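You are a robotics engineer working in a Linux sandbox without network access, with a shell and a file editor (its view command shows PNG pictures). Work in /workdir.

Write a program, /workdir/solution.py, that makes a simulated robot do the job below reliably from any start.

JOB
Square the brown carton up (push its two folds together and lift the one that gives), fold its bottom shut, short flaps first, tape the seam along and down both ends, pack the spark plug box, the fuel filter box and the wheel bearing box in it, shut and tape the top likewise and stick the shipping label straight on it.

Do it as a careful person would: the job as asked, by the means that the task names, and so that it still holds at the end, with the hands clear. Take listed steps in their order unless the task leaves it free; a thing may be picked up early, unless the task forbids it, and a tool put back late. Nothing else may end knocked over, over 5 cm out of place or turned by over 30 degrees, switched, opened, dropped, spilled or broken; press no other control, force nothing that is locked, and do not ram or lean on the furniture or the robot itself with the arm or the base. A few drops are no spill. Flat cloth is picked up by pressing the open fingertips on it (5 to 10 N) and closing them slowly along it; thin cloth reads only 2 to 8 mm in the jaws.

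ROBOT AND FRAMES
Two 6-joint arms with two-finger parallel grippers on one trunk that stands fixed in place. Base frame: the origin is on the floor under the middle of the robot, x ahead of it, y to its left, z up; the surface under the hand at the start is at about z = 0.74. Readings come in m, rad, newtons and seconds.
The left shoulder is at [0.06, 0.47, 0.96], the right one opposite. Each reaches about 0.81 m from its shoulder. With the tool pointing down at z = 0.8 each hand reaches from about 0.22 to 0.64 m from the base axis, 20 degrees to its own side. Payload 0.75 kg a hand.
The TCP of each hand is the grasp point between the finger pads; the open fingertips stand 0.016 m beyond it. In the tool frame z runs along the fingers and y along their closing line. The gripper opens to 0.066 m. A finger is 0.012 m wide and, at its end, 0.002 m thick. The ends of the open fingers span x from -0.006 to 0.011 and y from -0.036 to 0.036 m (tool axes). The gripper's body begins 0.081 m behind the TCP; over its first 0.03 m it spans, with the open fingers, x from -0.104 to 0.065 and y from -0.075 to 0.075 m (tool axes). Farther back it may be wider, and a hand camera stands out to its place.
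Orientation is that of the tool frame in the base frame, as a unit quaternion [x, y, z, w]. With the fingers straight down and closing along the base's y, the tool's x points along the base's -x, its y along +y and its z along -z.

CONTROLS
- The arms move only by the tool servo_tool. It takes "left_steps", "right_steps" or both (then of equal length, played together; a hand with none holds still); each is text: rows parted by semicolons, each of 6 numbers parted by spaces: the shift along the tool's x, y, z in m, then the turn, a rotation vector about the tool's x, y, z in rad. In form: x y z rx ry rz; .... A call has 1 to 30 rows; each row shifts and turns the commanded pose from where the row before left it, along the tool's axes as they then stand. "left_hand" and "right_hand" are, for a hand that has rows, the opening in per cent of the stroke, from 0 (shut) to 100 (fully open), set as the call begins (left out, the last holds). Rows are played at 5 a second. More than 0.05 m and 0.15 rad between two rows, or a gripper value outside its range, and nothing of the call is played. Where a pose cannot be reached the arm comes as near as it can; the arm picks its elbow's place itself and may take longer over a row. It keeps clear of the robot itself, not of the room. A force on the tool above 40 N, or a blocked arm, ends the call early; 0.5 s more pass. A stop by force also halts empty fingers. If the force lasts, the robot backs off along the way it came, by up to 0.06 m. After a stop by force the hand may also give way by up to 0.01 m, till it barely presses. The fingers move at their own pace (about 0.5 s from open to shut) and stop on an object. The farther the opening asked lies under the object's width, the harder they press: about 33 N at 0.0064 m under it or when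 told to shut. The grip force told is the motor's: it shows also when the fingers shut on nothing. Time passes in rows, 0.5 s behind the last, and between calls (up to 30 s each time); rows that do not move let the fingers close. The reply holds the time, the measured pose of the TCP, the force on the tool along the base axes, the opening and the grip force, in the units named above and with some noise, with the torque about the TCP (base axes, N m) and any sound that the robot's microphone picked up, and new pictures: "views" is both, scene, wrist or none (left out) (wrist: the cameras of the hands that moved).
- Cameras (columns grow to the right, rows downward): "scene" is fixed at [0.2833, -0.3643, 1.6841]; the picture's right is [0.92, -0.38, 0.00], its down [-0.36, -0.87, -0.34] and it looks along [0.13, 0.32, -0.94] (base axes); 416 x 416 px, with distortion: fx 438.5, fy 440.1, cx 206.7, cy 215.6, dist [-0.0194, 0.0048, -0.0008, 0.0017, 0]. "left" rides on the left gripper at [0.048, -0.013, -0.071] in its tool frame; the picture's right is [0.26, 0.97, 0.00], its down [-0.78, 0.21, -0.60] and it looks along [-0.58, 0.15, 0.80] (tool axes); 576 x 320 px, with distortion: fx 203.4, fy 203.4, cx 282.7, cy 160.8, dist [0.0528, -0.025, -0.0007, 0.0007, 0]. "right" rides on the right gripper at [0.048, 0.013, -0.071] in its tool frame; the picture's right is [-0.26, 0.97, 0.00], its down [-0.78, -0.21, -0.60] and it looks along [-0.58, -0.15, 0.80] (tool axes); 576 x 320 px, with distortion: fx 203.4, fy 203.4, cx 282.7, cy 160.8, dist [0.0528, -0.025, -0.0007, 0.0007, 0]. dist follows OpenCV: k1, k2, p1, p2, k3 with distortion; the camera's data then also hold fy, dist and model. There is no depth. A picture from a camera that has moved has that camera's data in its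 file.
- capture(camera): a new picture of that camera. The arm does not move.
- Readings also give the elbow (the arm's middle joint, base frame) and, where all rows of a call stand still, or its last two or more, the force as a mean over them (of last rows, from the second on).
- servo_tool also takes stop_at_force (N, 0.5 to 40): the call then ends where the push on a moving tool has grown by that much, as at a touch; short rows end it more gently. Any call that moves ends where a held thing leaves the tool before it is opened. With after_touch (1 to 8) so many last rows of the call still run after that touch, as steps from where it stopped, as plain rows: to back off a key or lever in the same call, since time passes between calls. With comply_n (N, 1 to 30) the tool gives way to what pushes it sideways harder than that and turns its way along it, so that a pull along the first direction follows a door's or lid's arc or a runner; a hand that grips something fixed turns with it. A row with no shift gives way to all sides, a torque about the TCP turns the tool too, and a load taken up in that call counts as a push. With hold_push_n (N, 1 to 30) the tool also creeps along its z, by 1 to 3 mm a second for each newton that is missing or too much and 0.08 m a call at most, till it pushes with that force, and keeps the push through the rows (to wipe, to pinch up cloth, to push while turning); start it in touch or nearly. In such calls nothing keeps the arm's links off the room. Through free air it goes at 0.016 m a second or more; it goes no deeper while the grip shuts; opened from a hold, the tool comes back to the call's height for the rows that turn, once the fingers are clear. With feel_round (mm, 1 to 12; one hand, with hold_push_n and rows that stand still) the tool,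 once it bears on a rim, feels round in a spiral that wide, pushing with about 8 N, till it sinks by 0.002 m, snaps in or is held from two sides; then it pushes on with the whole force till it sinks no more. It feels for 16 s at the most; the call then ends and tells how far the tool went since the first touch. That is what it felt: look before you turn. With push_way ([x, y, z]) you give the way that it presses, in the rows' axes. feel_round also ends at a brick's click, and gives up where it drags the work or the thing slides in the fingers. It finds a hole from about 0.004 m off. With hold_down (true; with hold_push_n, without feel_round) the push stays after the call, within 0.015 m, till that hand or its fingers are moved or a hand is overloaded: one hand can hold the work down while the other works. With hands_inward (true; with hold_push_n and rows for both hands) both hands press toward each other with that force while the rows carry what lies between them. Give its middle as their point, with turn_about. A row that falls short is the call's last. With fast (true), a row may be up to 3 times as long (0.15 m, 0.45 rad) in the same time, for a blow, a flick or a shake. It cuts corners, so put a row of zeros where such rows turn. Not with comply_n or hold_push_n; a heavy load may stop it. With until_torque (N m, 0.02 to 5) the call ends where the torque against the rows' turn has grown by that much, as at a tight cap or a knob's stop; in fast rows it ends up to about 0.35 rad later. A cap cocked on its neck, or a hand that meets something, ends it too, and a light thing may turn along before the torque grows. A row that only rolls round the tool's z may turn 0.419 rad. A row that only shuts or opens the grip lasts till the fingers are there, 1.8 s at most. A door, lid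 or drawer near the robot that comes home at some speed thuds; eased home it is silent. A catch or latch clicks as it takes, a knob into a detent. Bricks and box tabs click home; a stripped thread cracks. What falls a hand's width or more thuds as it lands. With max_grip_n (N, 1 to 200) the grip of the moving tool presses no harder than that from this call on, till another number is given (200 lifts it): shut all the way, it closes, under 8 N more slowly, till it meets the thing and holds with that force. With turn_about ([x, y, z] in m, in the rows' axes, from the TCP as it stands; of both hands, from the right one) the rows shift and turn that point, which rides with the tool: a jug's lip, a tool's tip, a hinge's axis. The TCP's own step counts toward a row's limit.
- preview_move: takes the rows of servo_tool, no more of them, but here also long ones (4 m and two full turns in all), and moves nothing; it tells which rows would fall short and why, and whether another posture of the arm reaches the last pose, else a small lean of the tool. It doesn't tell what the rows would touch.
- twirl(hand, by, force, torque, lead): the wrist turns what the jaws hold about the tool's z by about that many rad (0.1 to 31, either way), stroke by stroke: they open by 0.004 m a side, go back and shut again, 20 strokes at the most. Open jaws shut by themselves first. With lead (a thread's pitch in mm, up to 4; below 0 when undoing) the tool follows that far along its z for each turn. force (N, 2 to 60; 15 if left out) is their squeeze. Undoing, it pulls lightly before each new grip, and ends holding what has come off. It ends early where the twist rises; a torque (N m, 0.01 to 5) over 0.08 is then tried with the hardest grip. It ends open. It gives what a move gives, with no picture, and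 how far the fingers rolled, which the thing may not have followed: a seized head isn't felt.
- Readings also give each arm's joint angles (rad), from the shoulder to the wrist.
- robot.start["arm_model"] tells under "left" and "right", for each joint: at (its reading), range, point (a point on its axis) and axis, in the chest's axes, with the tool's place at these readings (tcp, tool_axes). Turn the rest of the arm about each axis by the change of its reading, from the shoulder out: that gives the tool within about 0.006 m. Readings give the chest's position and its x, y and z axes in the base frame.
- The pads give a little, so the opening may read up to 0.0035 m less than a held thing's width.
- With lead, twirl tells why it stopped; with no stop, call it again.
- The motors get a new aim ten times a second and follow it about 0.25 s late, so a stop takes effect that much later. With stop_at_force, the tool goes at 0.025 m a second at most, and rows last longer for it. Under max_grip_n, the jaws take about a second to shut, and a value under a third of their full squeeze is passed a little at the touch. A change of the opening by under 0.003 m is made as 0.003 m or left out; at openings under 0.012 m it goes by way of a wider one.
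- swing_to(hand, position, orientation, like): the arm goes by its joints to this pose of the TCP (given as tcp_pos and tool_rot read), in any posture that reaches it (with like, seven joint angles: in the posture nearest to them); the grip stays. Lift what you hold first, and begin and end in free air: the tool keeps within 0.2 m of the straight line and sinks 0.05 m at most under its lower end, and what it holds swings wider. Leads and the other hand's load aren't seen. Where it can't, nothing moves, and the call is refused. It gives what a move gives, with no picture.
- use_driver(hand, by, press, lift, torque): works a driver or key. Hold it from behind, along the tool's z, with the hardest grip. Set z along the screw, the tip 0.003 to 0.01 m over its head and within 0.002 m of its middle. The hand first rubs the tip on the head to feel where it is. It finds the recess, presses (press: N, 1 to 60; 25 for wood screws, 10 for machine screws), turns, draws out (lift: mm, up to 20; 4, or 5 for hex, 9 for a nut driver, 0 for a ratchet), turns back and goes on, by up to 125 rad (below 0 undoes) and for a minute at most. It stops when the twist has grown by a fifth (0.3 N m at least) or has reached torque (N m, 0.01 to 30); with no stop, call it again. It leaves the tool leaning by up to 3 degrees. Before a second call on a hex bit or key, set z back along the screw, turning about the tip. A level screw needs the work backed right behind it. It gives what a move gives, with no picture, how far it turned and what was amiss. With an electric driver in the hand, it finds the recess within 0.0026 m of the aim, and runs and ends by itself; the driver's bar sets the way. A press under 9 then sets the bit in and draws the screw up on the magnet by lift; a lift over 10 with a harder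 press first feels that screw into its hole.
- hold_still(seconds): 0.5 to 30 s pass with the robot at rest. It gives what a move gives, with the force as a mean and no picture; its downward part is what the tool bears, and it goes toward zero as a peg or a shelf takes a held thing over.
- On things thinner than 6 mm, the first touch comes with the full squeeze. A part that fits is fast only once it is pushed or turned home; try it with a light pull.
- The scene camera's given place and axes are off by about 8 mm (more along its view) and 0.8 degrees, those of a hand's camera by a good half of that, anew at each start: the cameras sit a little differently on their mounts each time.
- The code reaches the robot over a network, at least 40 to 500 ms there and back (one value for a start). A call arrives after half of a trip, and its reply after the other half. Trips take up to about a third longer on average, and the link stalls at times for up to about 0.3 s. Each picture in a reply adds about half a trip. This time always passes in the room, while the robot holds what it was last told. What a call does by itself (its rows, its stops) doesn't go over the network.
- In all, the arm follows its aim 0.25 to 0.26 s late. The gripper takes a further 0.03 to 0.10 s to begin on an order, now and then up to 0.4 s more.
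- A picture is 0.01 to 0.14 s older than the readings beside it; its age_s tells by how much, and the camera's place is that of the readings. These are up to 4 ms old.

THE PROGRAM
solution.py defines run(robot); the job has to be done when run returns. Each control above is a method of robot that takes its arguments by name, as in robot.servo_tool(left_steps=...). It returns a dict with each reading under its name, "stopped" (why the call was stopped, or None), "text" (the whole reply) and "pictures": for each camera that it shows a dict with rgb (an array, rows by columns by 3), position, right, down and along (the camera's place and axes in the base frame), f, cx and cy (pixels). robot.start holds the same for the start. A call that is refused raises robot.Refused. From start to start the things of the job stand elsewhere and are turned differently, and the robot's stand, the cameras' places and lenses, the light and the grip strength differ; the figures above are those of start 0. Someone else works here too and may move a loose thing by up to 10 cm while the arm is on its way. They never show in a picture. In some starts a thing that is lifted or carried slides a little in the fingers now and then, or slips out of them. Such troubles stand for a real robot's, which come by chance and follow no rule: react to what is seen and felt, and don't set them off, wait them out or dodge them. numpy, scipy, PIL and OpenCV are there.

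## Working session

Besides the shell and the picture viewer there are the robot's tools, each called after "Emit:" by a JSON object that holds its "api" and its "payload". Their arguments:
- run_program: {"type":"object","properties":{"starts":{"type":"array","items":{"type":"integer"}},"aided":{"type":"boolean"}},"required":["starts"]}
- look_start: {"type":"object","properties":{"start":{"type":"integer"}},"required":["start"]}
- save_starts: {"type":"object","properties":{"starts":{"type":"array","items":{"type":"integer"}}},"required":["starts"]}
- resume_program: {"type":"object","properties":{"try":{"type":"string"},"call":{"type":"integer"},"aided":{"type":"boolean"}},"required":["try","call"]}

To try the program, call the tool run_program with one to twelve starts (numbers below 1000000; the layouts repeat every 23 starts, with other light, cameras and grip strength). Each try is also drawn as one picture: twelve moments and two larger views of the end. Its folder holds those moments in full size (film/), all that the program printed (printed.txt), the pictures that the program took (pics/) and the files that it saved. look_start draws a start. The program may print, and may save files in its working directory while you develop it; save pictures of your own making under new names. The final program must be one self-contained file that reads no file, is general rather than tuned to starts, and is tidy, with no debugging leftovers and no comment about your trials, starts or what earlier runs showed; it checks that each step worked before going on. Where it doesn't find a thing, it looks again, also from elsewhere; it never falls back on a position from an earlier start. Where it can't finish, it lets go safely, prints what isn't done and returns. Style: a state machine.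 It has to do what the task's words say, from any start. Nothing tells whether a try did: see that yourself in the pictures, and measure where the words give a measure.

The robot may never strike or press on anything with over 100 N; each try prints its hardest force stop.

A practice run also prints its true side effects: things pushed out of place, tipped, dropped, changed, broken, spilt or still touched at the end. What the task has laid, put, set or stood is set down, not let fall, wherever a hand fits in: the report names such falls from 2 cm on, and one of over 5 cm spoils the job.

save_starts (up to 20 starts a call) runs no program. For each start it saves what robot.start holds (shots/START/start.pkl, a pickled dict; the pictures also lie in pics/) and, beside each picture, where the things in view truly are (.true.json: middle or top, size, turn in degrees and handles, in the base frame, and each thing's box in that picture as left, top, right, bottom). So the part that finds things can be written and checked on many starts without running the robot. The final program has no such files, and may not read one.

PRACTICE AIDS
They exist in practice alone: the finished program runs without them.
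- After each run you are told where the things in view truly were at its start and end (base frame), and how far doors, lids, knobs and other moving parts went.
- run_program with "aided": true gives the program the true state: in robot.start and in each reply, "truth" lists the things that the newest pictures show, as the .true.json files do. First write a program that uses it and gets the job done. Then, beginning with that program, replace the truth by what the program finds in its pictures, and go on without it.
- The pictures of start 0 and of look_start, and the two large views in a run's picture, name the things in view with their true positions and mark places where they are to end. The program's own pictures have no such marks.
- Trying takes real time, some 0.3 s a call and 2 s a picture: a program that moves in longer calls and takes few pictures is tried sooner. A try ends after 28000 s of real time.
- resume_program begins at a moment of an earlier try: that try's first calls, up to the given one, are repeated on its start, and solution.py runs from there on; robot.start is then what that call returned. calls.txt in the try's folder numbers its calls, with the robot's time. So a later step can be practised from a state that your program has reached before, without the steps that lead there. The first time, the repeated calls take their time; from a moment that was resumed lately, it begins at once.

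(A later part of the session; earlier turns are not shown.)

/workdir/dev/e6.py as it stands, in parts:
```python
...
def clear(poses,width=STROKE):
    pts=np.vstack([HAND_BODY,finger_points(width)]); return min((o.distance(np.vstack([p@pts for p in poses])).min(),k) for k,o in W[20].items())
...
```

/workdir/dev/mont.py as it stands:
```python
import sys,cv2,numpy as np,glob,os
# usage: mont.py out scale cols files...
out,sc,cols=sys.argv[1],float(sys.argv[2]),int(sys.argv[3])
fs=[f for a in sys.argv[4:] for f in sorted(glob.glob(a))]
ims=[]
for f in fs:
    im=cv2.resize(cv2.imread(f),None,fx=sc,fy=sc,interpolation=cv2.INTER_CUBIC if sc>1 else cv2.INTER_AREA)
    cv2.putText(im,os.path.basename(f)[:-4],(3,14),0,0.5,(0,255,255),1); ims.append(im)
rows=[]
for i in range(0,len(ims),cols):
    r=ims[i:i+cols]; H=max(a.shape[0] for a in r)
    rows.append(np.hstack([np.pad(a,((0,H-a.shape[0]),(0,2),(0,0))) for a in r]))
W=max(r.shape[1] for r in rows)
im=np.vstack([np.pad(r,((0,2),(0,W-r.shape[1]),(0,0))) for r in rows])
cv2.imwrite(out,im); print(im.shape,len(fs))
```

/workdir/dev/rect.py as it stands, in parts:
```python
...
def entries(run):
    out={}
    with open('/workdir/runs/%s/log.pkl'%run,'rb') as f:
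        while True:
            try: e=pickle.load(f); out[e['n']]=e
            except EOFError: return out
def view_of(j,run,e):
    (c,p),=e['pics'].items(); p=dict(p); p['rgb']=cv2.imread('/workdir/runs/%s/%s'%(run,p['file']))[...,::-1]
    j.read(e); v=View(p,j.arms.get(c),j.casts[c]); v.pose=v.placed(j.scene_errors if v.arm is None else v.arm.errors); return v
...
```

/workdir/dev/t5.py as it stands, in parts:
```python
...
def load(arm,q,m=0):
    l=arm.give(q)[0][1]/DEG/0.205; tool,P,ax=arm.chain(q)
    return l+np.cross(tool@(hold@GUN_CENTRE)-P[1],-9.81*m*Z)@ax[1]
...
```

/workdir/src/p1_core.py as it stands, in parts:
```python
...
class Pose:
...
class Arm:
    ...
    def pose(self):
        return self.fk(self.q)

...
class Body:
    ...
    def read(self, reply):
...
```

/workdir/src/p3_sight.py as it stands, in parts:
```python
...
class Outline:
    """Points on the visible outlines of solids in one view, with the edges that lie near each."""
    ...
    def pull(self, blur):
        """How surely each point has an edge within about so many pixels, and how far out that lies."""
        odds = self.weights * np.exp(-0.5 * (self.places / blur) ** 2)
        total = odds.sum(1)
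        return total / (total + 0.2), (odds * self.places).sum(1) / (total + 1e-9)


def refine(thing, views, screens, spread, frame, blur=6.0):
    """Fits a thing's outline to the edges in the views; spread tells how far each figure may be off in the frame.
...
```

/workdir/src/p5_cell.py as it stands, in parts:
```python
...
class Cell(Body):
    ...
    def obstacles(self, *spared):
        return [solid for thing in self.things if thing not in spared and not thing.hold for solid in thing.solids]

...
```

Emit:
{"api": "run_program", "payload": {"starts": [53,64], "aided": true}}

```text
start 53: the program ran to its end; ended at 194 s after 157 calls; force stops 0; side effects: none; picture: runs/111_start53/film.png
truly, at the start (base frame, m): brown carton middle [0.465, 0.098, 0.742], turned -84.0 degrees; spark plug box middle [0.339, -0.31, 0.759], turned -88.0 degrees; brown carton inside top [0.421, 0.093, 0.819], turned -84.0 degrees; fuel filter box middle [0.415, -0.332, 0.763], turned -88.0 degrees; wheel bearing box middle [0.416, -0.222, 0.758], turned -88.0 degrees; shipping label middle [0.543, -0.292, 0.821], turned -88.0 degrees; spares board middle [0.463, -0.275, 0.743], turned -88.0 degrees; brown carton back bottom flap middle [0.393, -0.06, 0.751], turned to -0.0 degrees (shut 90.0, open 0.0); label feeder middle [0.569, -0.291, 0.783], turned -88.0 degrees; brown carton back wall middle [0.481, -0.051, 0.751], turned to 178.0 degrees (shut 90.0, open 0.0); brown carton left bottom flap middle [0.377, 0.124, 0.749], turned to 0.0 degrees (shut 90.0, open 0.0); brown carton front bottom flap middle [0.377, 0.089, 0.742], turned to 0.0 degrees (shut 90.0, open 0.0); brown carton back top flap middle [0.569, -0.042, 0.751], turned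 to 0.0 degrees (shut 90.0, open 0.0); brown carton left wall middle [0.462, 0.133, 0.748], turned to 2.0 degrees (shut 90.0, open 0.0); brown carton left top flap middle [0.546, 0.142, 0.748], turned to 0.0 degrees (shut 90.0, open 0.0); brown carton front top flap middle [0.554, 0.107, 0.742], turned to 0.1 degrees (shut 90.0, open 0.0)
truly, at the end (base frame, m): brown carton middle [0.42, 0.112, 0.851], turned -90.0 degrees; spark plug box middle [0.339, -0.31, 0.759], turned -88.0 degrees; fuel filter box middle [0.415, -0.332, 0.763], turned -88.0 degrees; wheel bearing box middle [0.416, -0.222, 0.758], turned -88.0 degrees; shipping label middle [0.543, -0.292, 0.821], turned -88.0 degrees; brown carton left bottom flap middle [0.335, 0.056, 0.961], turned to 0.0 degrees (shut 90.0, open 0.0); brown carton front bottom flap middle [0.332, 0.112, 0.851], turned to 0.4 degrees (shut 90.0, open 0.0); brown carton left wall middle [0.42, 0.056, 0.961], turned to 79.0 degrees (shut 90.0, open 0.0); brown carton back bottom flap middle [0.331, -0.042, 0.852], turned to -0.4 degrees (shut 90.0, open 0.0); brown carton back wall middle [0.42, -0.042, 0.852], turned to 101.0 degrees (shut 90.0, open 0.0); brown carton left top flap middle [0.505, 0.055, 0.961], turned to 0.4 degrees (shut 90.0, open 0.0); brown carton front top flap middle [0.509, 0.111, 0.851], turned to 0.2 degrees (shut 90.0, open 0.0); brown carton back top flap middle [0.508, -0.043, 0.852], turned to 0.0 degrees (shut 90.0, open 0.0); spares board middle [0.463, -0.275, 0.743], turned -88.0 degrees; brown carton right bottom flap middle [0.335, 0.014, 0.742], turned to 0.9 degrees (shut 90.0, open 0.0); label feeder middle [0.569, -0.291, 0.783], turned -88.0 degrees
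truly, parts that move: brown carton back bottom flap turns from 90 (shut) to 0 (open) degrees: -0 at the start, -0.6 to -0 on the way, -0.4 at the end; brown carton back wall turns from 90 (shut) to 0 (open) degrees: 178 at the start, 45 to 178 on the way, 101 at the end; brown carton left bottom flap turns from 90 (shut) to 0 (open) degrees: 0 at the start, 0 to 0 on the way, 0 at the end; brown carton front bottom flap turns from 90 (shut) to 0 (open) degrees: 0 at the start, 0 to 0.4 on the way, 0.4 at the end; brown carton back top flap turns from 90 (shut) to 0 (open) degrees: 0 at the start, 0 to 0 on the way, 0 at the end; brown carton left wall turns from 90 (shut) to 0 (open) degrees: 2 at the start, 2 to 135 on the way, 79 at the end; brown carton left top flap turns from 90 (shut) to 0 (open) degrees: 0 at the start, 0 to 0.4 on the way, 0.4 at the end; brown carton front top flap turns from 90 (shut) to 0 (open) degrees: 0.1 at the start, -0 to 0.2 on the way, 0.2 at the end
In stand_up: the carton is not where it was seen.
In find_carton: the carton does not lie in any way that can be worked on.
Not done: shut and tape its bottom; pack the spark plug box; pack the fuel filter box; pack the wheel bearing box; shut and tape its top; stick the label straight on it.

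start 64: the program ran to its end; ended at 901 s after 614 calls; force stops 0; side effects: none; picture: runs/111_start64/film.png
truly, at the start (base frame, m): spark plug box middle [0.295, -0.321, 0.759], turned -88.0 degrees; brown carton inside top [0.361, 0.114, 0.818], turned -102.0 degrees; fuel filter box middle [0.371, -0.343, 0.763], turned -88.0 degrees; wheel bearing box middle [0.371, -0.233, 0.758], turned -88.0 degrees; shipping label middle [0.499, -0.302, 0.821], turned -88.0 degrees; brown carton front bottom flap middle [0.318, 0.123, 0.742], turned to 0.0 degrees (shut 90.0, open 0.0); brown carton left bottom flap middle [0.329, 0.157, 0.748], turned to 0.0 degrees (shut 90.0, open 0.0); brown carton back bottom flap middle [0.286, -0.023, 0.751], turned to 0.0 degrees (shut 90.0, open 0.0); brown carton left wall middle [0.412, 0.139, 0.748], turned to 2.0 degrees (shut 90.0, open 0.0); brown carton back wall middle [0.373, -0.042, 0.751], turned to 178.0 degrees (shut 90.0, open 0.0); brown carton front top flap middle [0.492, 0.085, 0.742], turned to 0.0 degrees (shut 90.0, open 0.0); brown carton left top flap middle [0.495, 0.12, 0.748], turned to 0.0 degrees (shut 90.0, open 0.0); brown carton back top flap middle [0.46, -0.061, 0.751], turned to 0.0 degrees (shut 90.0, open 0.0); spares board middle [0.418, -0.286, 0.743], turned -88.0 degrees; label feeder middle [0.525, -0.301, 0.783], turned -88.0 degrees; red tape gun middle [0.501, 0.345, 0.775], turned 2.0 degrees
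truly, at the end (base frame, m): brown carton middle [0.367, 0.12, 0.792], turned 42.0 degrees; shipping label middle [0.446, 0.043, 0.845], turned -47.0 degrees; spares board middle [0.418, -0.286, 0.743], turned -88.0 degrees; red tape gun middle [0.499, 0.339, 0.775], turned 0.0 degrees; tape gun board middle [0.503, 0.344, 0.743], turned -88.0 degrees; label feeder middle [0.525, -0.301, 0.783], turned -88.0 degrees; washing tub middle [0.62, -0.565, 0.79], turned 180.0 degrees
truly, parts that move: brown carton front bottom flap turns from 90 (shut) to 0 (open) degrees: 0 at the start, -44.7 to 90.3 on the way, 90.1 at the end; brown carton left bottom flap turns from 90 (shut) to 0 (open) degrees: 0 at the start, 0 to 153.4 on the way, 89.9 at the end; brown carton back bottom flap turns from 90 (shut) to 0 (open) degrees: 0 at the start, -41.5 to 90.3 on the way, 90 at the end; brown carton left wall turns from 90 (shut) to 0 (open) degrees: 2 at the start, 2 to 135 on the way, 87.4 at the end; brown carton back wall turns from 90 (shut) to 0 (open) degrees: 178 at the start, 45 to 178 on the way, 92.6 at the end; brown carton front top flap turns from 90 (shut) to 0 (open) degrees: 0 at the start, -114.9 to 90.3 on the way, 90.3 at the end; brown carton left top flap turns from 90 (shut) to 0 (open) degrees: 0 at the start, 0 to 153.3 on the way, 90 at the end; brown carton back top flap turns from 90 (shut) to 0 (open) degrees: 0 at the start, -113.5 to 90.3 on the way, 90.3 at the end
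The job is done.
```

```bash
cd /workdir; cat runs/111_start53/log.txt | cut -c1-170 | tail -42; ls runs/111_start53/*.pkl
```

```text
== take_stock bottom call 0 t0
== make_room bottom call 44 t54
 53 fit flat c ok v3 0.72/152 d2,1.5 [475, 28, 740] h8.2 TRUE [465, 98, 742] y-84
 64 fit flat c ok v3 0.74/200 d10,14.9 [475, 30, 740] h-0.1 TRUE [476, 99, 742] y-91
== make_room bottom call 65 t91
== square bottom call 65 t91
 73 fit flat c ok v3 0.58/156 d3,0.8 [478, 31, 740] h-0.8 TRUE [476, 99, 742] y-91
 91 fit carton ok v3 0.53/466 d13,0.7 [422, 40, 851] h-0.1 [-11, 0, 0, 0, 0] TRUE [420, 35, 851] h0.0 s10.5  rise79/-0
== stand_up bottom call 92 t131
 99 fit carton NO v3 0.38/322 d1,0.5 [422, 40, 850] h0.1 [-11, 0, 0, 0, 0] TRUE [420, 35, 851] h0.0 s10.5  rise79/-0
 103 fit carton ok v3 0.46/540 d1,0.3 [421, 40, 851] h0.2 [-12, 0, 0, 0, 0] TRUE [420, 35, 851] h0.0 s10.5  rise79/-0
 112 fit carton NO v3 0.40/316 d2,0.5 [422, 40, 850] h-0.0 [-11, 0, 0, 0, 0] TRUE [420, 35, 851] h0.0 s10.5  rise79/-0
 116 fit carton ok v3 0.48/534 d0,0.1 [421, 40, 851] h0.1 [-11, 0, 0, 0, 0] TRUE [420, 35, 851] h0.0 s10.5  rise79/-0
 124 fit carton NO v3 0.38/310 d2,0.5 [421, 40, 850] h-0.1 [-11, 0, 0, 0, 0] TRUE [420, 35, 851] h0.0 s10.5  rise79/-0
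 128 fit carton ok v3 0.47/528 d0,0.1 [421, 40, 851] h0.0 [-12, 0, 0, 0, 0] TRUE [420, 35, 851] h0.0 s10.5  rise79/-0
 137 fit carton NO v3 0.40/320 d2,0.5 [422, 40, 850] h0.0 [-11, 0, 0, 0, 0] TRUE [420, 35, 851] h0.0 s10.5  rise79/-0
 141 fit carton ok v3 0.47/538 d0,0.0 [421, 40, 851] h0.1 [-12, 0, 0, 0, 0] TRUE [420, 35, 851] h0.0 s10.5  rise79/-0
TROUBLE stand_up bottom call 141 the carton is not where it was seen ['p7_carton.py", line 194, in stand_up', 'p7_carton.py", line 174, in carry', 'p5_cell.py", line 186,
TRUE [420, 35, 851] h0.0 s10.5  rise79/-0
== find_carton bottom call 150 t190
TROUBLE find_carton bottom call 154 the carton does not lie in any way that can be worked on ['p7_carton.py", line 244, in find_carton']
TRUE [420, 35, 851] h0.0 s10.5  rise79/-0
END t192 wall 174 calls 157 undone 6
runs/111_start53/ck_044_make_room.pkl
runs/111_start53/ck_065_make_room.pkl
runs/111_start53/ck_065_square.pkl
runs/111_start53/ck_092_stand_up.pkl
runs/111_start53/ck_150_find_carton.pkl
runs/111_start53/log.pkl
```

```bash
cd /workdir; cat > dev/t70.py <<'E'
"""t70.py RUN_startN ck thing calls..: outline points, green found / red missed / blue unclear"""
from rect import *
run=sys.argv[1]; j,n=pickle.load(open(glob.glob('/workdir/runs/%s/ck_%s*'%(run,sys.argv[2]))[0],'rb')); E=entries(run)
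calls=[int(c) for c in sys.argv[4:]]; V=[]
for k in range(n,max(calls)+1):
    if k in calls: V.append(view_of(j,run,E[k]))
    else: j.read(E[k])
th=eval('j.'+sys.argv[3]); scr=j.obstacles(th,j.table)
print(refine(th,V,scr,th.spread,Pose(th.pose.p)))
ims=[]
pal=np.uint8([[0,0,0],[60,120,60],[200,160,100],[255,0,0],[0,255,0],[0,0,255],[255,128,0],[255,255,255]])
for v in V:
    L=Outline(v,th.solids,scr,th.step,3); s,o=L.pull(1.2); print(v.cast.round(2),(s[L.clear]>0.4).sum(),L.clear.sum(),len(s))
    im=cv2.resize(v.rgb,None,fx=1.3,fy=1.3)
    for uv,a,c in zip(L.uv,s,L.clear): cv2.circle(im,tuple((uv*1.3).astype(int).tolist()),2,(0,0,255) if not c else (0,255,0) if a>0.4 else (255,0,0),-1)
    both=np.hstack([im,cv2.resize(pal[v.colours],None,fx=1.3,fy=1.3,interpolation=0)])
    ims.append(np.pad(both,((0,0),(0,1500-both.shape[1]),(0,0))))
cv2.imwrite('/workdir/v/a.png',np.vstack(ims)[...,::-1])
E
cd dev; python3 t70.py 111_start53 092 carton 97 98 99; cd ..; for r in 107 108 102; do grep -h "fit carton" runs/${r}_*/log.txt; done | awk '{split($6,a,"/"); print $4, int(a[1]*20)/20}' | sort | uniq -c
```

```text
(np.float64(0.38198757763975155), np.int64(322))
[0.21 0.03 0.08] 114 210 400
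[0.29 0.05 0.08] 10 52 156
[0.23 0.1  0.11] 0 58 172
      4 ok 0.45
     27 ok 0.5
     78 ok 0.55
     94 ok 0.6
    114 ok 0.65
    232 ok 0.7
    156 ok 0.75
    100 ok 0.8
     47 ok 0.85
      3 ok 0.9
```

View /workdir/v/a.png

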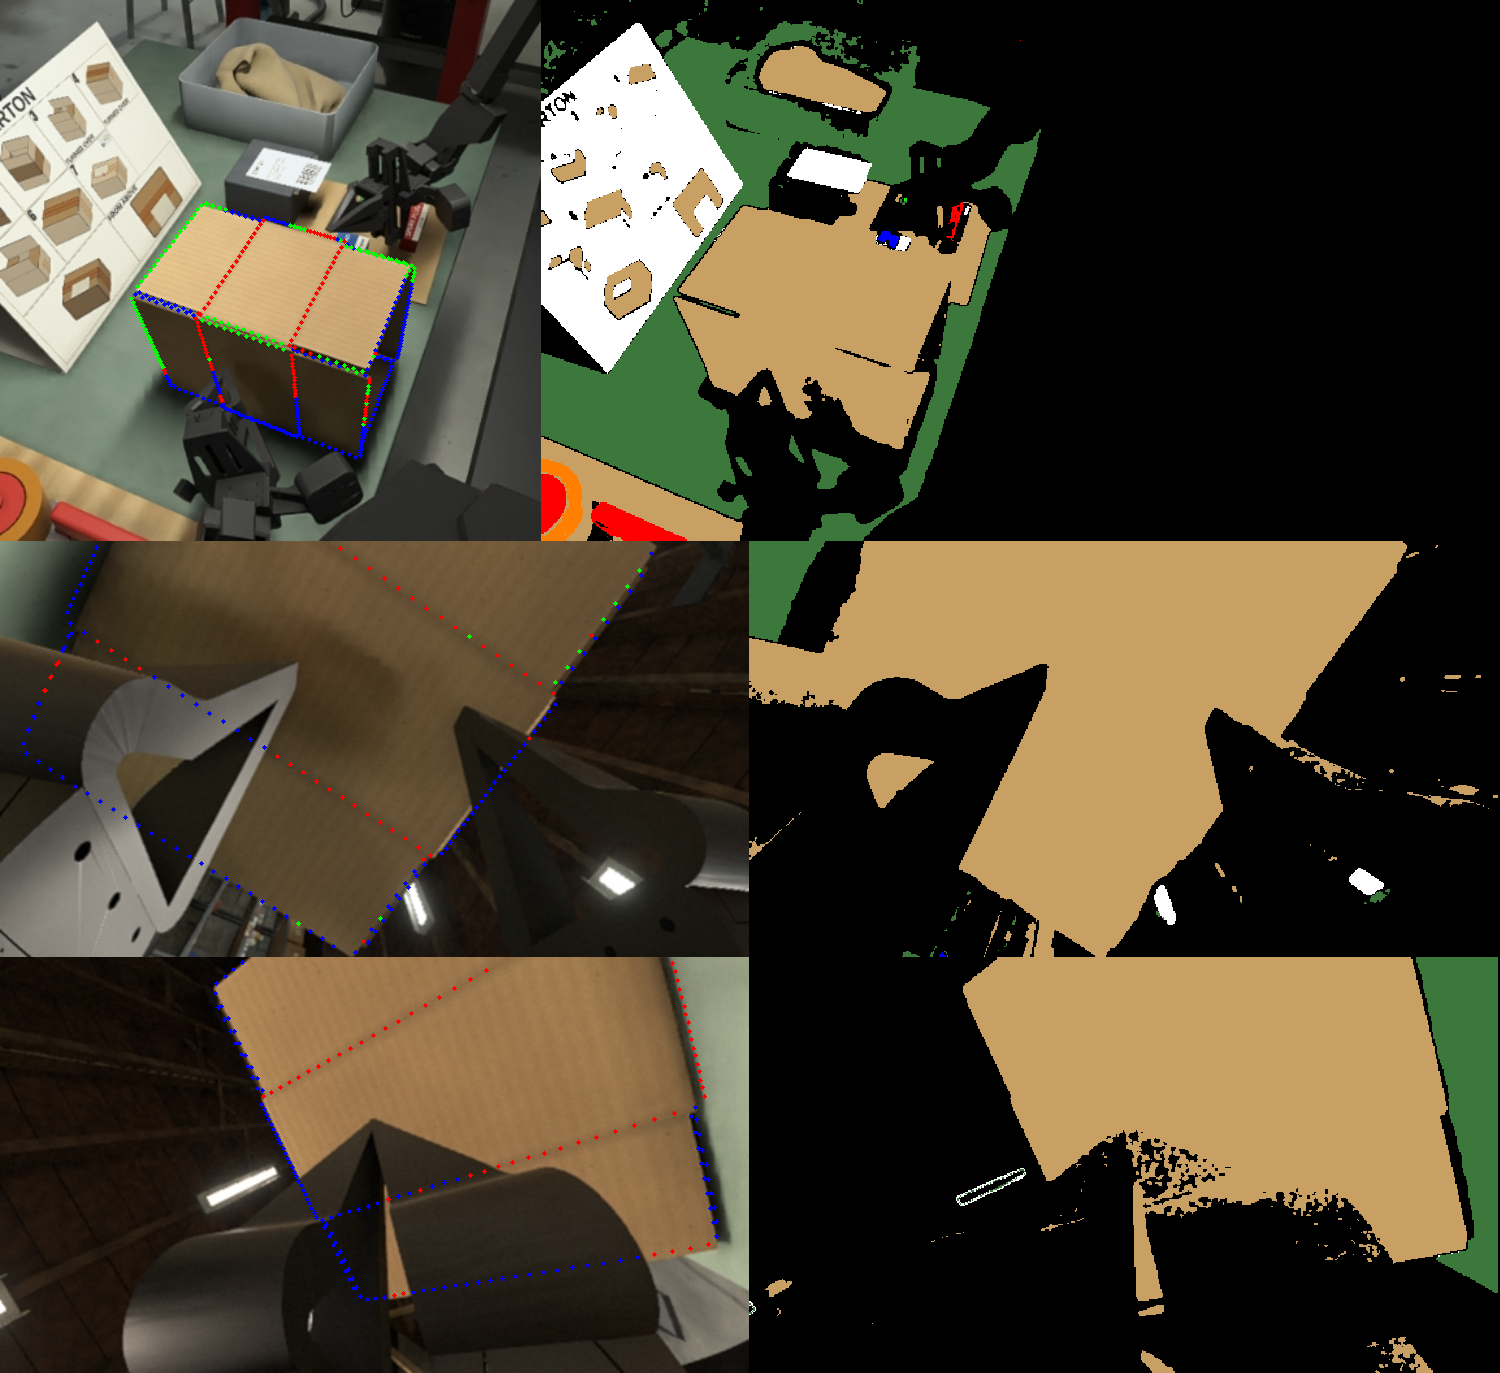

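```bash
cd /workdir; ls runs/110_start64/pics/*.png | tail -42 | xargs -n1 basename | tr '\n' ' '; echo; for r in 102 103 104 105 106 107 108 109 111; do grep -H -E "fit (spark|fuel|wheel).* (NO|d[1-9][0-9]+,)" runs/${r}_*/log.txt 2>/dev/null; done | cut -c6-150
```

```text
312_left.png 313_right.png 323_scene.png 324_left.png 325_right.png 331_scene.png 332_left.png 333_right.png 343_scene.png 344_left.png 345_right.png 347_scene.png 348_right.png 353_scene.png 354_right.png 361_scene.png 362_right.png 363_left.png 364_right.png 369_scene.png 370_left.png 371_right.png 373_scene.png 374_right.png 377_scene.png 378_right.png 380_scene.png 381_right.png 385_scene.png 386_right.png 395_scene.png 396_right.png 402_scene.png 403_right.png 412_scene.png 413_right.png 418_scene.png 419_right.png 428_scene.png 429_right.png 432_scene.png 433_right.png 
102_start14/log.txt: 407 fit spark  NO v2 0.00/75 d33,0.7 [377, -323, 759] h87.7 TRUE [323, -233, 759] y-92
102_start14/log.txt: 410 fit spark  NO v2 0.00/118 d29,0.3 [319, -332, 759] h87.3 TRUE [323, -233, 759] y-92
102_start14/log.txt: 410 fit spark  NO v2 0.11/18 d5,5.3 [324, -232, 759] h83.2 TRUE [323, -233, 759] y-92
102_start14/log.txt: 413 fit spark  NO v2 0.02/146 d17,0.7 [328, -316, 759] h87.7 TRUE [323, -233, 759] y-92
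102_start20/log.txt: 328 fit spark  NO v2 0.79/24 d2,1.5 [355, -322, 759] h89.7 TRUE [355, -325, 759] y-90
102_start20/log.txt: 389 fit wheel  NO v2 0.00/80 d0,0.0 [435, -238, 758] h91.6 TRUE [338, -236, 758] y-91
102_start20/log.txt: 389 fit wheel  NO v2 0.00/0 d6,0.1 [261, -226, 758] h84.3 TRUE [338, -236, 758] y-91
102_start20/log.txt: 392 fit wheel  NO v2 0.00/80 d0,0.0 [435, -238, 758] h91.6 TRUE [338, -236, 758] y-91
107_start9/log.txt: 388 fit wheel  NO v2 0.00/73 d39,3.2 [439, -248, 758] h-0.6 TRUE [332, -216, 758] y-88
108_start28/log.txt: 330 fit spark  NO v2 0.40/63 d1,1.3 [340, -323, 759] h-89.1 TRUE [339, -328, 759] y-88
108_start28/log.txt: 330 fit spark  NO v2 0.39/64 d9,0.3 [340, -323, 759] h-89.2 TRUE [339, -328, 759] y-88
108_start31/log.txt: 389 fit wheel  NO v2 0.00/55 d10,1.7 [430, -312, 758] h95.5 TRUE [423, -230, 758] y-177
108_start31/log.txt: 392 fit wheel  NO v2 0.00/81 d22,0.7 [461, -323, 758] h94.4 TRUE [423, -230, 758] y-177
108_start36/log.txt: 394 fit spark  NO v2 0.02/42 d30,6.4 [390, -226, 759] h-99.7 TRUE [361, -313, 759] y-95
108_start38/log.txt: 308 fit spark  NO v2 0.43/75 d1,0.7 [363, -312, 759] h94.7 TRUE [361, -313, 759] y-86
108_start38/log.txt: 308 fit spark  NO v2 0.44/71 d3,1.9 [363, -312, 759] h94.5 TRUE [361, -313, 759] y-86
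108_start38/log.txt: 340 fit fuel f NO v2 0.00/132 d12,0.1 [445, -344, 763] h-84.7 TRUE [379, -282, 763] y-88
108_start38/log.txt: 343 fit fuel f NO v2 0.03/166 d29,2.2 [414, -345, 763] h-82.6 TRUE [379, -282, 763] y-88
```

```bash
cd /workdir; P=runs/110_start64/pics; python3 dev/mont.py v/a.png 0.9 3 $P/370_left.png $P/374_right.png $P/378_right.png $P/381_right.png $P/386_right.png $P/396_right.png $P/369_scene.png $P/377_scene.png $P/395_scene.png
```

```text
(956, 1560, 3) 9
```

View /workdir/v/a.png

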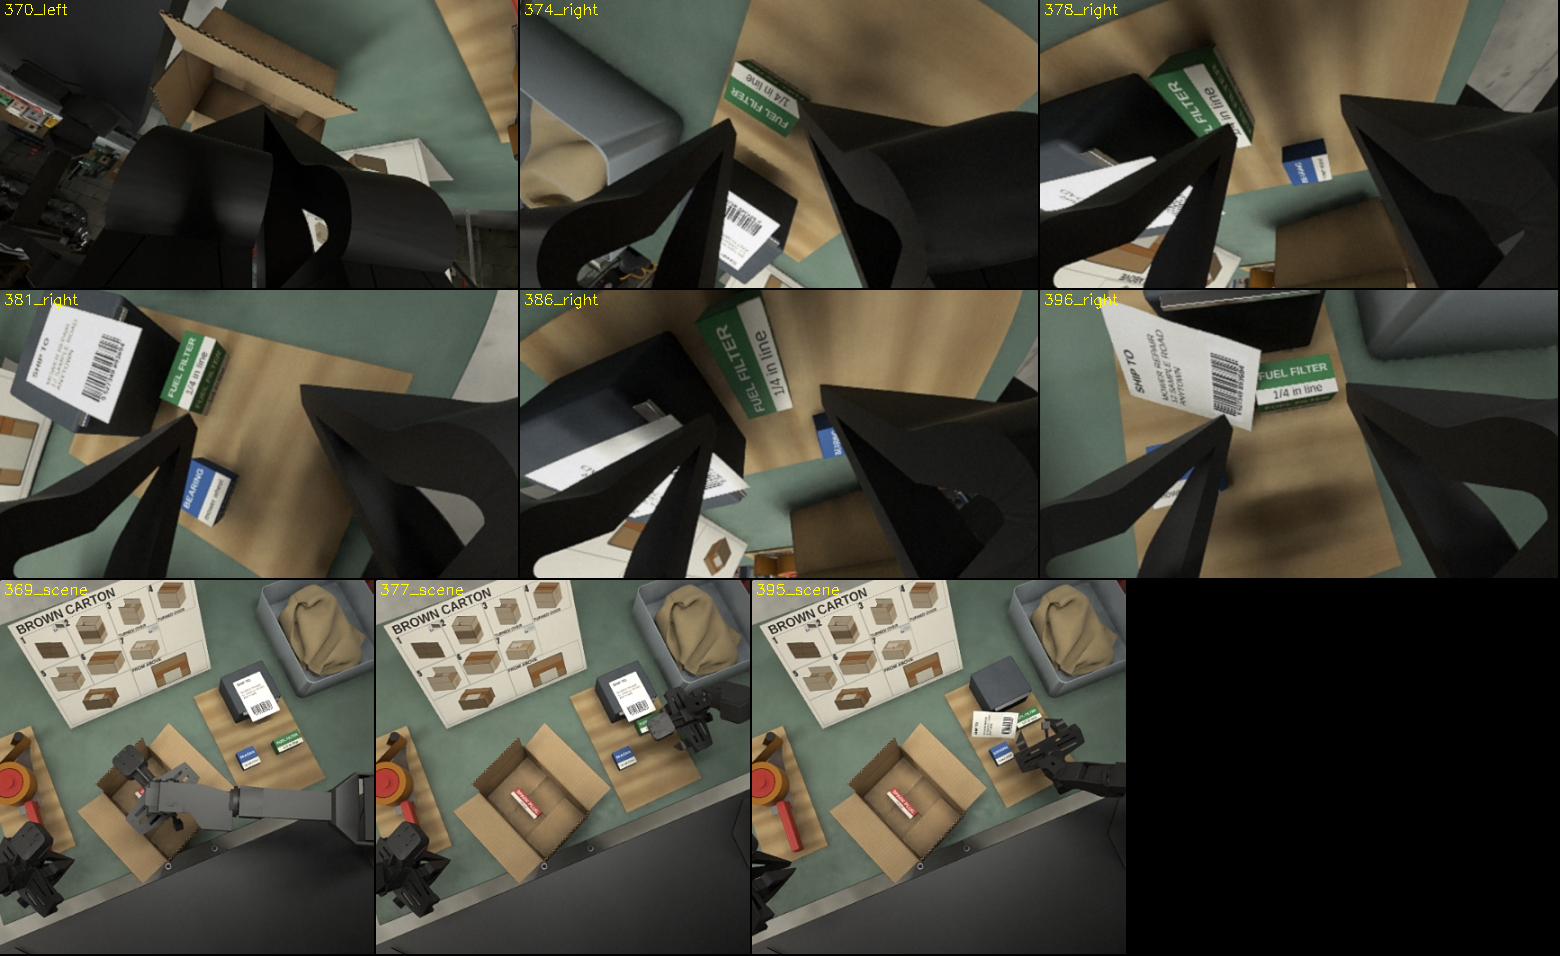

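```bash
cd /workdir; cat runs/110_start65/printed.txt; grep -n -i -B4 -A3 refus runs/110_start65/calls.txt | head -30; for s in 26 28; do grep -B8 -A3 -m1 TROUBLE runs/108_start$s/log.txt | cut -c1-170; done; grep -h -E "exp (the fingers slid|the fold was|the carton did not op)" runs/10[2-9]*/log.txt runs/111*/log.txt| cut -c1-120 | head -40; grep -c . runs/110_start65/calls.txt
```

```text
In splay: swing_to was refused: it found no way there; nothing moved.
The job is done.
== take_stock bottom call 0 t0
== make_room bottom call 44 t55
== square bottom call 44 t55
 53 fit flat c ok v3 0.77/208 d3,0.3 [399, 6, 740] h12.2 TRUE [382, 81, 742] y-78
 63 exp the carton did not ope: l[-2, -4, -1] F[7, -7, -6] r[-7, 13, 4] F[-2, 1, -5]
TROUBLE square bottom call 63 the carton did not open between the hands ['p7_carton.py", line 143, in square', 'p1_core.py", line 471, in expect']
TRUE [398, 4, 746] h-77.7 s85.5  rise1/-3
== find_carton bottom call 72 t102
== make_room bottom call 77 t106
== take_stock bottom call 0 t0
== make_room bottom call 44 t53
== square bottom call 44 t53
 53 fit flat c ok v3 0.71/188 d3,0.3 [426, 15, 740] h1.8 TRUE [424, 84, 742] y-88
 63 exp the carton did not ope: l[-5, -6, -2] F[8, -5, -6] r[-8, 12, 4] F[-1, -1, -6]
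TROUBLE square bottom call 63 the carton did not open between the hands ['p7_carton.py", line 143, in square', 'p1_core.py", line 471, in expect']
TRUE [422, 3, 746] h-88.2 s85.5  rise1/-3
== find_carton bottom call 72 t99
== make_room bottom call 77 t103
 61 exp the fingers slid over : l[-3, -18, 7] F[-6, 5, 3] r[-7, 19, 6] F[0, -1, -6]
 62 exp the fold was not lifte: l[-2, 0, -2] F[-7, 25, 6] r[3, -1, 5] F[6, -20, -5]
 60 exp the fingers slid over : l[-1, 1, -2] F[-8, 26, 2] r[4, -2, 5] F[-1, -27, -2]
 61 exp the fold was not lifte: l[-1, -1, -2] F[-8, 25, 2] r[5, -1, 6] F[3, -23, -5]
 60 exp the fold was not lifte: l[1, -1, -1] F[-5, 22, 0] r[5, -2, 5] F[10, -20, -4]
 62 exp the fold was not lifte: l[0, 0, 0] F[-12, 23, -2] r[5, -1, 5] F[23, -13, -4]
 61 exp the fingers slid over : l[0, 5, -2] F[4, 26, 10] r[0, 3, 4] F[-7, -23, -3]
 63 exp the carton did not ope: l[-2, -4, -1] F[7, -7, -6] r[-7, 13, 4] F[-2, 1, -5]
 63 exp the carton did not ope: l[-5, -6, -2] F[8, -5, -6] r[-8, 12, 4] F[-1, -1, -6]
 60 exp the fingers slid over : l[1, 2, -1] F[-11, 31, 4] r[5, -1, 6] F[10, -21, -2]
 82 exp the fingers slid over : l[0, 3, -2] F[-8, 30, 12] r[5, -2, 3] F[5, -23, -4]
 83 exp the fold was not lifte: l[0, 1, -3] F[-8, 30, 13] r[5, -2, 3] F[5, -21, -4]
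 62 exp the fold was not lifte: l[3, 4, -2] F[-2, 32, 11] r[1, 1, 2] F[-6, -26, -8]
600
```

```bash
cd /workdir; cat > dev/t71.py <<'E'
from rect import *
for run in sys.argv[1:]:
    E=entries(run); log=open('/workdir/runs/%s/log.txt'%run).read()
    import re
    for m in re.finditer(r'== square bottom call (\d+)',log):
        n=int(m.group(1)); out=[]
        ks=[k for k in range(n,n+24) if k in E and 'arms' in E[k] and abs(E[k]['arms']['right']['push'][1])>15]
        if not ks: continue
        for k in range(ks[0]-1,ks[0]+3):
            e=E[k]; P={}
            for h in ('left','right'):
                a=Arm(h); a.errors=e['arms'][h]['errors']; P[h]=a.fk(np.delete(e[h+'_joint angles'],2))@vec(-0.002,0,TIP)
            out.append('gap%.1f z%.0f/%.0f F%.0f/%.0f'%(np.linalg.norm((P['left']-P['right'])[:2])*1000,(P['left'][2]-TABLE)*1000,(P['right'][2]-TABLE)*1000,e['left_ft_force'][1],e['right_ft_force'][1]))
        print(run[4:],' | '.join(out))
E
cd dev; python3 t71.py 108_start26 108_start28 108_start24 108_start31 108_start34 108_start36 108_start38 108_start39 107_start0 107_start4 107_start6 107_start9 107_start10 107_start18 107_start14 111_start64 111_start53
```

```text
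start26 gap371.3 z1/3 F6/-7 | gap369.8 z1/6 F28/-29 | gap368.9 z2/20 F27/-25 | gap331.1 z3/79 F-7/1
start26 gap370.7 z0/3 F9/-8 | gap369.7 z1/3 F29/-28 | gap368.9 z1/20 F28/-28 | gap348.1 z1/79 F-2/-7
start28 gap371.0 z2/5 F5/-12 | gap369.4 z2/5 F28/-27 | gap368.7 z2/18 F30/-26 | gap331.3 z1/79 F-5/-1
start28 gap371.3 z-1/5 F6/-12 | gap369.1 z-1/7 F29/-32 | gap368.3 z-1/19 F26/-28 | gap348.1 z2/77 F0/-8
start24 gap370.8 z1/3 F8/-10 | gap371.2 z0/3 F33/-29 | gap370.5 z0/18 F31/-24 | gap349.4 z1/78 F0/-4
start31 gap378.0 z0/5 F5/-17 | gap368.7 z-1/7 F28/-28 | gap367.5 z-0/19 F27/-23 | gap349.8 z1/75 F-1/-8
start34 gap372.3 z1/6 F6/-13 | gap370.1 z1/9 F31/-21 | gap369.3 z0/19 F27/-24 | gap351.4 z0/77 F0/-8
start36 gap373.9 z0/5 F6/-12 | gap369.3 z-0/7 F28/-24 | gap368.3 z-0/21 F28/-22 | gap347.3 z1/80 F2/-9
start38 gap378.2 z0/5 F11/-13 | gap373.2 z0/6 F30/-23 | gap371.3 z-0/20 F30/-21 | gap351.5 z1/78 F-0/-10
start39 gap374.1 z-0/4 F6/-11 | gap372.0 z0/4 F29/-23 | gap370.7 z0/19 F28/-22 | gap351.5 z1/76 F2/-8
start0 gap372.1 z0/6 F7/-11 | gap371.4 z0/8 F26/-27 | gap367.9 z1/23 F25/-23 | gap348.6 z1/80 F1/-8
start4 gap373.0 z1/6 F9/-4 | gap370.6 z2/6 F27/-26 | gap369.7 z2/22 F23/-13 | gap349.4 z2/80 F-1/-8
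start6 gap374.8 z0/6 F7/-13 | gap369.3 z0/7 F26/-23 | gap368.7 z1/18 F25/-23 | gap349.7 z2/76 F4/-7
start9 gap374.8 z-0/5 F8/-13 | gap368.8 z-1/6 F25/-28 | gap367.8 z-1/17 F24/-21 | gap349.4 z0/76 F-1/-6
start10 gap371.9 z1/3 F9/-8 | gap371.3 z1/3 F25/-24 | gap369.1 z1/22 F22/-20 | gap348.4 z2/80 F-2/-7
start18 gap374.7 z0/2 F9/-9 | gap369.6 z0/4 F29/-25 | gap367.6 z0/21 F29/-20 | gap347.2 z1/78 F4/-8
start14 gap371.2 z0/5 F7/-12 | gap368.6 z-0/6 F28/-25 | gap367.5 z0/20 F27/-24 | gap348.6 z2/78 F0/-9
start64 gap369.0 z1/3 F10/-9 | gap369.8 z0/4 F33/-24 | gap369.8 z0/19 F32/-26 | gap347.1 z2/79 F4/-9
start53 gap372.8 z0/6 F6/-9 | gap369.1 z0/6 F30/-25 | gap367.9 z0/21 F28/-20 | gap348.7 z2/78 F0/-4
```

```bash
cd /workdir; for r in 107_start18 108_start36; do grep -B7 -A12 "TROUBLE pack" runs/$r/log.txt | cut -c1-150; done; grep -l "left the tool" runs/*/log.txt | tr '\n' ' '; cat dev/ed.py
```

```text
 363 fit carton ok v3 0.69/558 d5,0.1 [343, 17, 792] h23.2 [2, 1, 2, -60, -62] TRUE [341, 16, 792] h22.9 s1.8 Bb90 Bt-64 Fb90 Ft-62 Lb90
== place top call 364 t560
== fetch_box top call 364 t560
 367 fit spark  ok v2 0.74/47 d2,1.4 [355, -303, 759] h-93.7 TRUE [350, -306, 759] y-92
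 374 fit spark  ok v2 0.91/22 d2,0.4 [354, -302, 759] h-93.3 TRUE [350, -306, 759] y-92
== pack top call 381 t579
  #382 stopped in row 6 (right hand): the held thing left the tool; the commanded pose is now the measured one
TROUBLE pack top call 382 the move was stopped: stopped in row 6 (right hand): the held thing left the tool; the commanded pose is now the measured on
TRUE [341, 16, 792] h22.9 s1.8 Bb90 Bt-64 Fb90 Ft-62
== fetch_box top call 391 t594
 394 fit spark  NO v2 0.02/42 d30,6.4 [390, -226, 759] h-99.7 TRUE [361, -313, 759] y-95
 394 fit spark  ok v2 0.54/92 d1,2.7 [364, -310, 759] h-95.0 TRUE [361, -313, 759] y-95
 401 fit spark  ok v2 0.81/31 d0,0.1 [364, -310, 759] h-95.2 TRUE [361, -313, 759] y-95
== pack top call 407 t612
 414 fit carton ok v3 0.72/500 d1,0.0 [343, 17, 792] h23.1 [2, 1, 1, -60, -64] TRUE [341, 16, 792] h22.9 s1.8 Bb90 Bt-64 Fb90 Ft-62 Lb90
 415 gauge [3, -1, -4] [-0.6, -0.0, -0.1] [] TRUE [-1, -2, -2] yaw-0 tilt0
 423 fit carton ok v3 0.72/504 d0,0.0 [343, 18, 792] h23.2 [2, 0, 1, -60, -63] TRUE [341, 16, 792] h22.9 s1.8 Bb90 Bt-64 Fb90 Ft-62 Lb90
== place top call 424 t632
== fetch_box top call 424 t632
 427 fit fuel f ok v2 0.65/93 d0,0.1 [427, -330, 763] h-91.8 TRUE [424, -334, 763] y-92
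runs/043_start20/log.txt runs/047_start20/log.txt runs/049_start20/log.txt runs/051_start20/log.txt runs/107_start18/log.txt runs/108_start36/log.txt def sub(f,a,b):
    f='/workdir/src/'+[x for x in __import__('os').listdir('/workdir/src') if x.startswith(f)][0]
    s=open(f).read(); assert s.count(a)==1,(f,a[:60],s.count(a)); open(f,'w').write(s.replace(a,b))
def between(f,a,b,new):
    f='/workdir/src/'+[x for x in __import__('os').listdir('/workdir/src') if x.startswith(f)][0]
    s=open(f).read(); assert s.count(a)==1,(f,a[:60],s.count(a)); i=s.index(a); j=s.index(b,i+1) if b else len(s); open(f,'w').write(s[:i]+new+s[j:])
```

```bash
cd /workdir; grep -B5 -A10 "left the tool" runs/107_start18/log.txt | cut -c1-150 | head -24; python3 - <<'E'
import sys; sys.path.insert(0,'dev')
from rect import *
for run in ('107_start18','108_start36'):
    E=entries(run)
    for n,e in E.items():
        if 'left the tool' in (e.get('stopped') or ''):
            for k in range(n-4,n+1):
                x=E[k]; print(run,k,x['call'],x.get('clock'),x.get('right_tcp_pos'),x.get('right_grip_width'),x.get('right_gripper_force'),[l for l in x['text'].split('\n') if l.startswith('heard')])
E
```

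```text
 361 fit carton ok v3 0.65/563 d4,1.3 [340, 22, 792] h23.1 [1, -2, 2, -63, -61] TRUE [337, 23, 792] h22.9 s1.3 Bb90 Bt-64 Fb90 Ft-64 Lb90
== place top call 362 t567
== fetch_box top call 362 t567
 365 fit spark  ok v2 0.65/65 d1,1.2 [297, -319, 759] h-88.9 TRUE [295, -321, 759] y-88
 369 fit spark  ok v2 0.89/18 d1,0.8 [296, -319, 759] h-88.1 TRUE [295, -321, 759] y-88
  #373 stopped in row 4 (right hand): the held thing left the tool; the commanded pose is now the measured one
TROUBLE fetch_box top call 373 the move was stopped: stopped in row 4 (right hand): the held thing left the tool; the commanded pose is now the measur
TRUE [337, 23, 792] h22.9 s1.3 Bt-64 Fb90 Ft-64
== fetch_box top call 382 t596
 385 fit spark  ok v2 0.70/76 d7,0.2 [296, -327, 759] h-87.9 TRUE [294, -328, 759] y-87
 389 fit spark  ok v2 0.94/35 d0,0.1 [295, -327, 759] h-87.8 TRUE [294, -328, 759] y-87
== pack top call 393 t610
 398 fit carton ok v3 0.77/471 d1,0.2 [340, 23, 792] h23.2 [1, 2, 1, -61, -65] TRUE [337, 23, 792] h22.9 s1.3 Bb90 Bt-64 Fb90 Ft-64 Lb90
 399 gauge [1, 1, -2] [-0.0, 1.8, 0.3] [] TRUE [-1, 0, 2] yaw-0 tilt3
 409 fit carton ok v3 0.76/487 d0,0.1 [340, 23, 792] h23.3 [1, 2, 1, -62, -66] TRUE [337, 23, 792] h22.9 s1.3 Bb90 Bt-64 Fb90 Ft-64 Lb90
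== place top call 410 t631
== fetch_box top call 410 t631
107_start18 369 capture None None None None []
107_start18 370 servo_tool 576.0 [0.2933, -0.3289, 0.7761] 0.0466 0.1 []
107_start18 371 servo_tool 578.9 [0.2922, -0.3289, 0.7748] 0.0252 10.1 []
107_start18 372 hold_still 580.3 [0.2922, -0.3289, 0.7748] 0.0252 9.4 []
107_start18 373 servo_tool 583.0 [0.2939, -0.3306, 0.8175] 0.0 12.9 []
108_start36 378 servo_tool 573.7 [0.3498, -0.3147, 0.7773] 0.046 0.0 []
108_start36 379 servo_tool 575.8 [0.3504, -0.3149, 0.7787] 0.0254 10.4 []
108_start36 380 hold_still 577.1 [0.3502, -0.3149, 0.7787] 0.0254 11.4 []
108_start36 381 servo_tool 578.6 [0.3516, -0.3136, 0.8181] 0.0254 11.0 []
108_start36 382 servo_tool 581.5 [0.3556, -0.2476, 0.9114] 0.0 8.4 []
```

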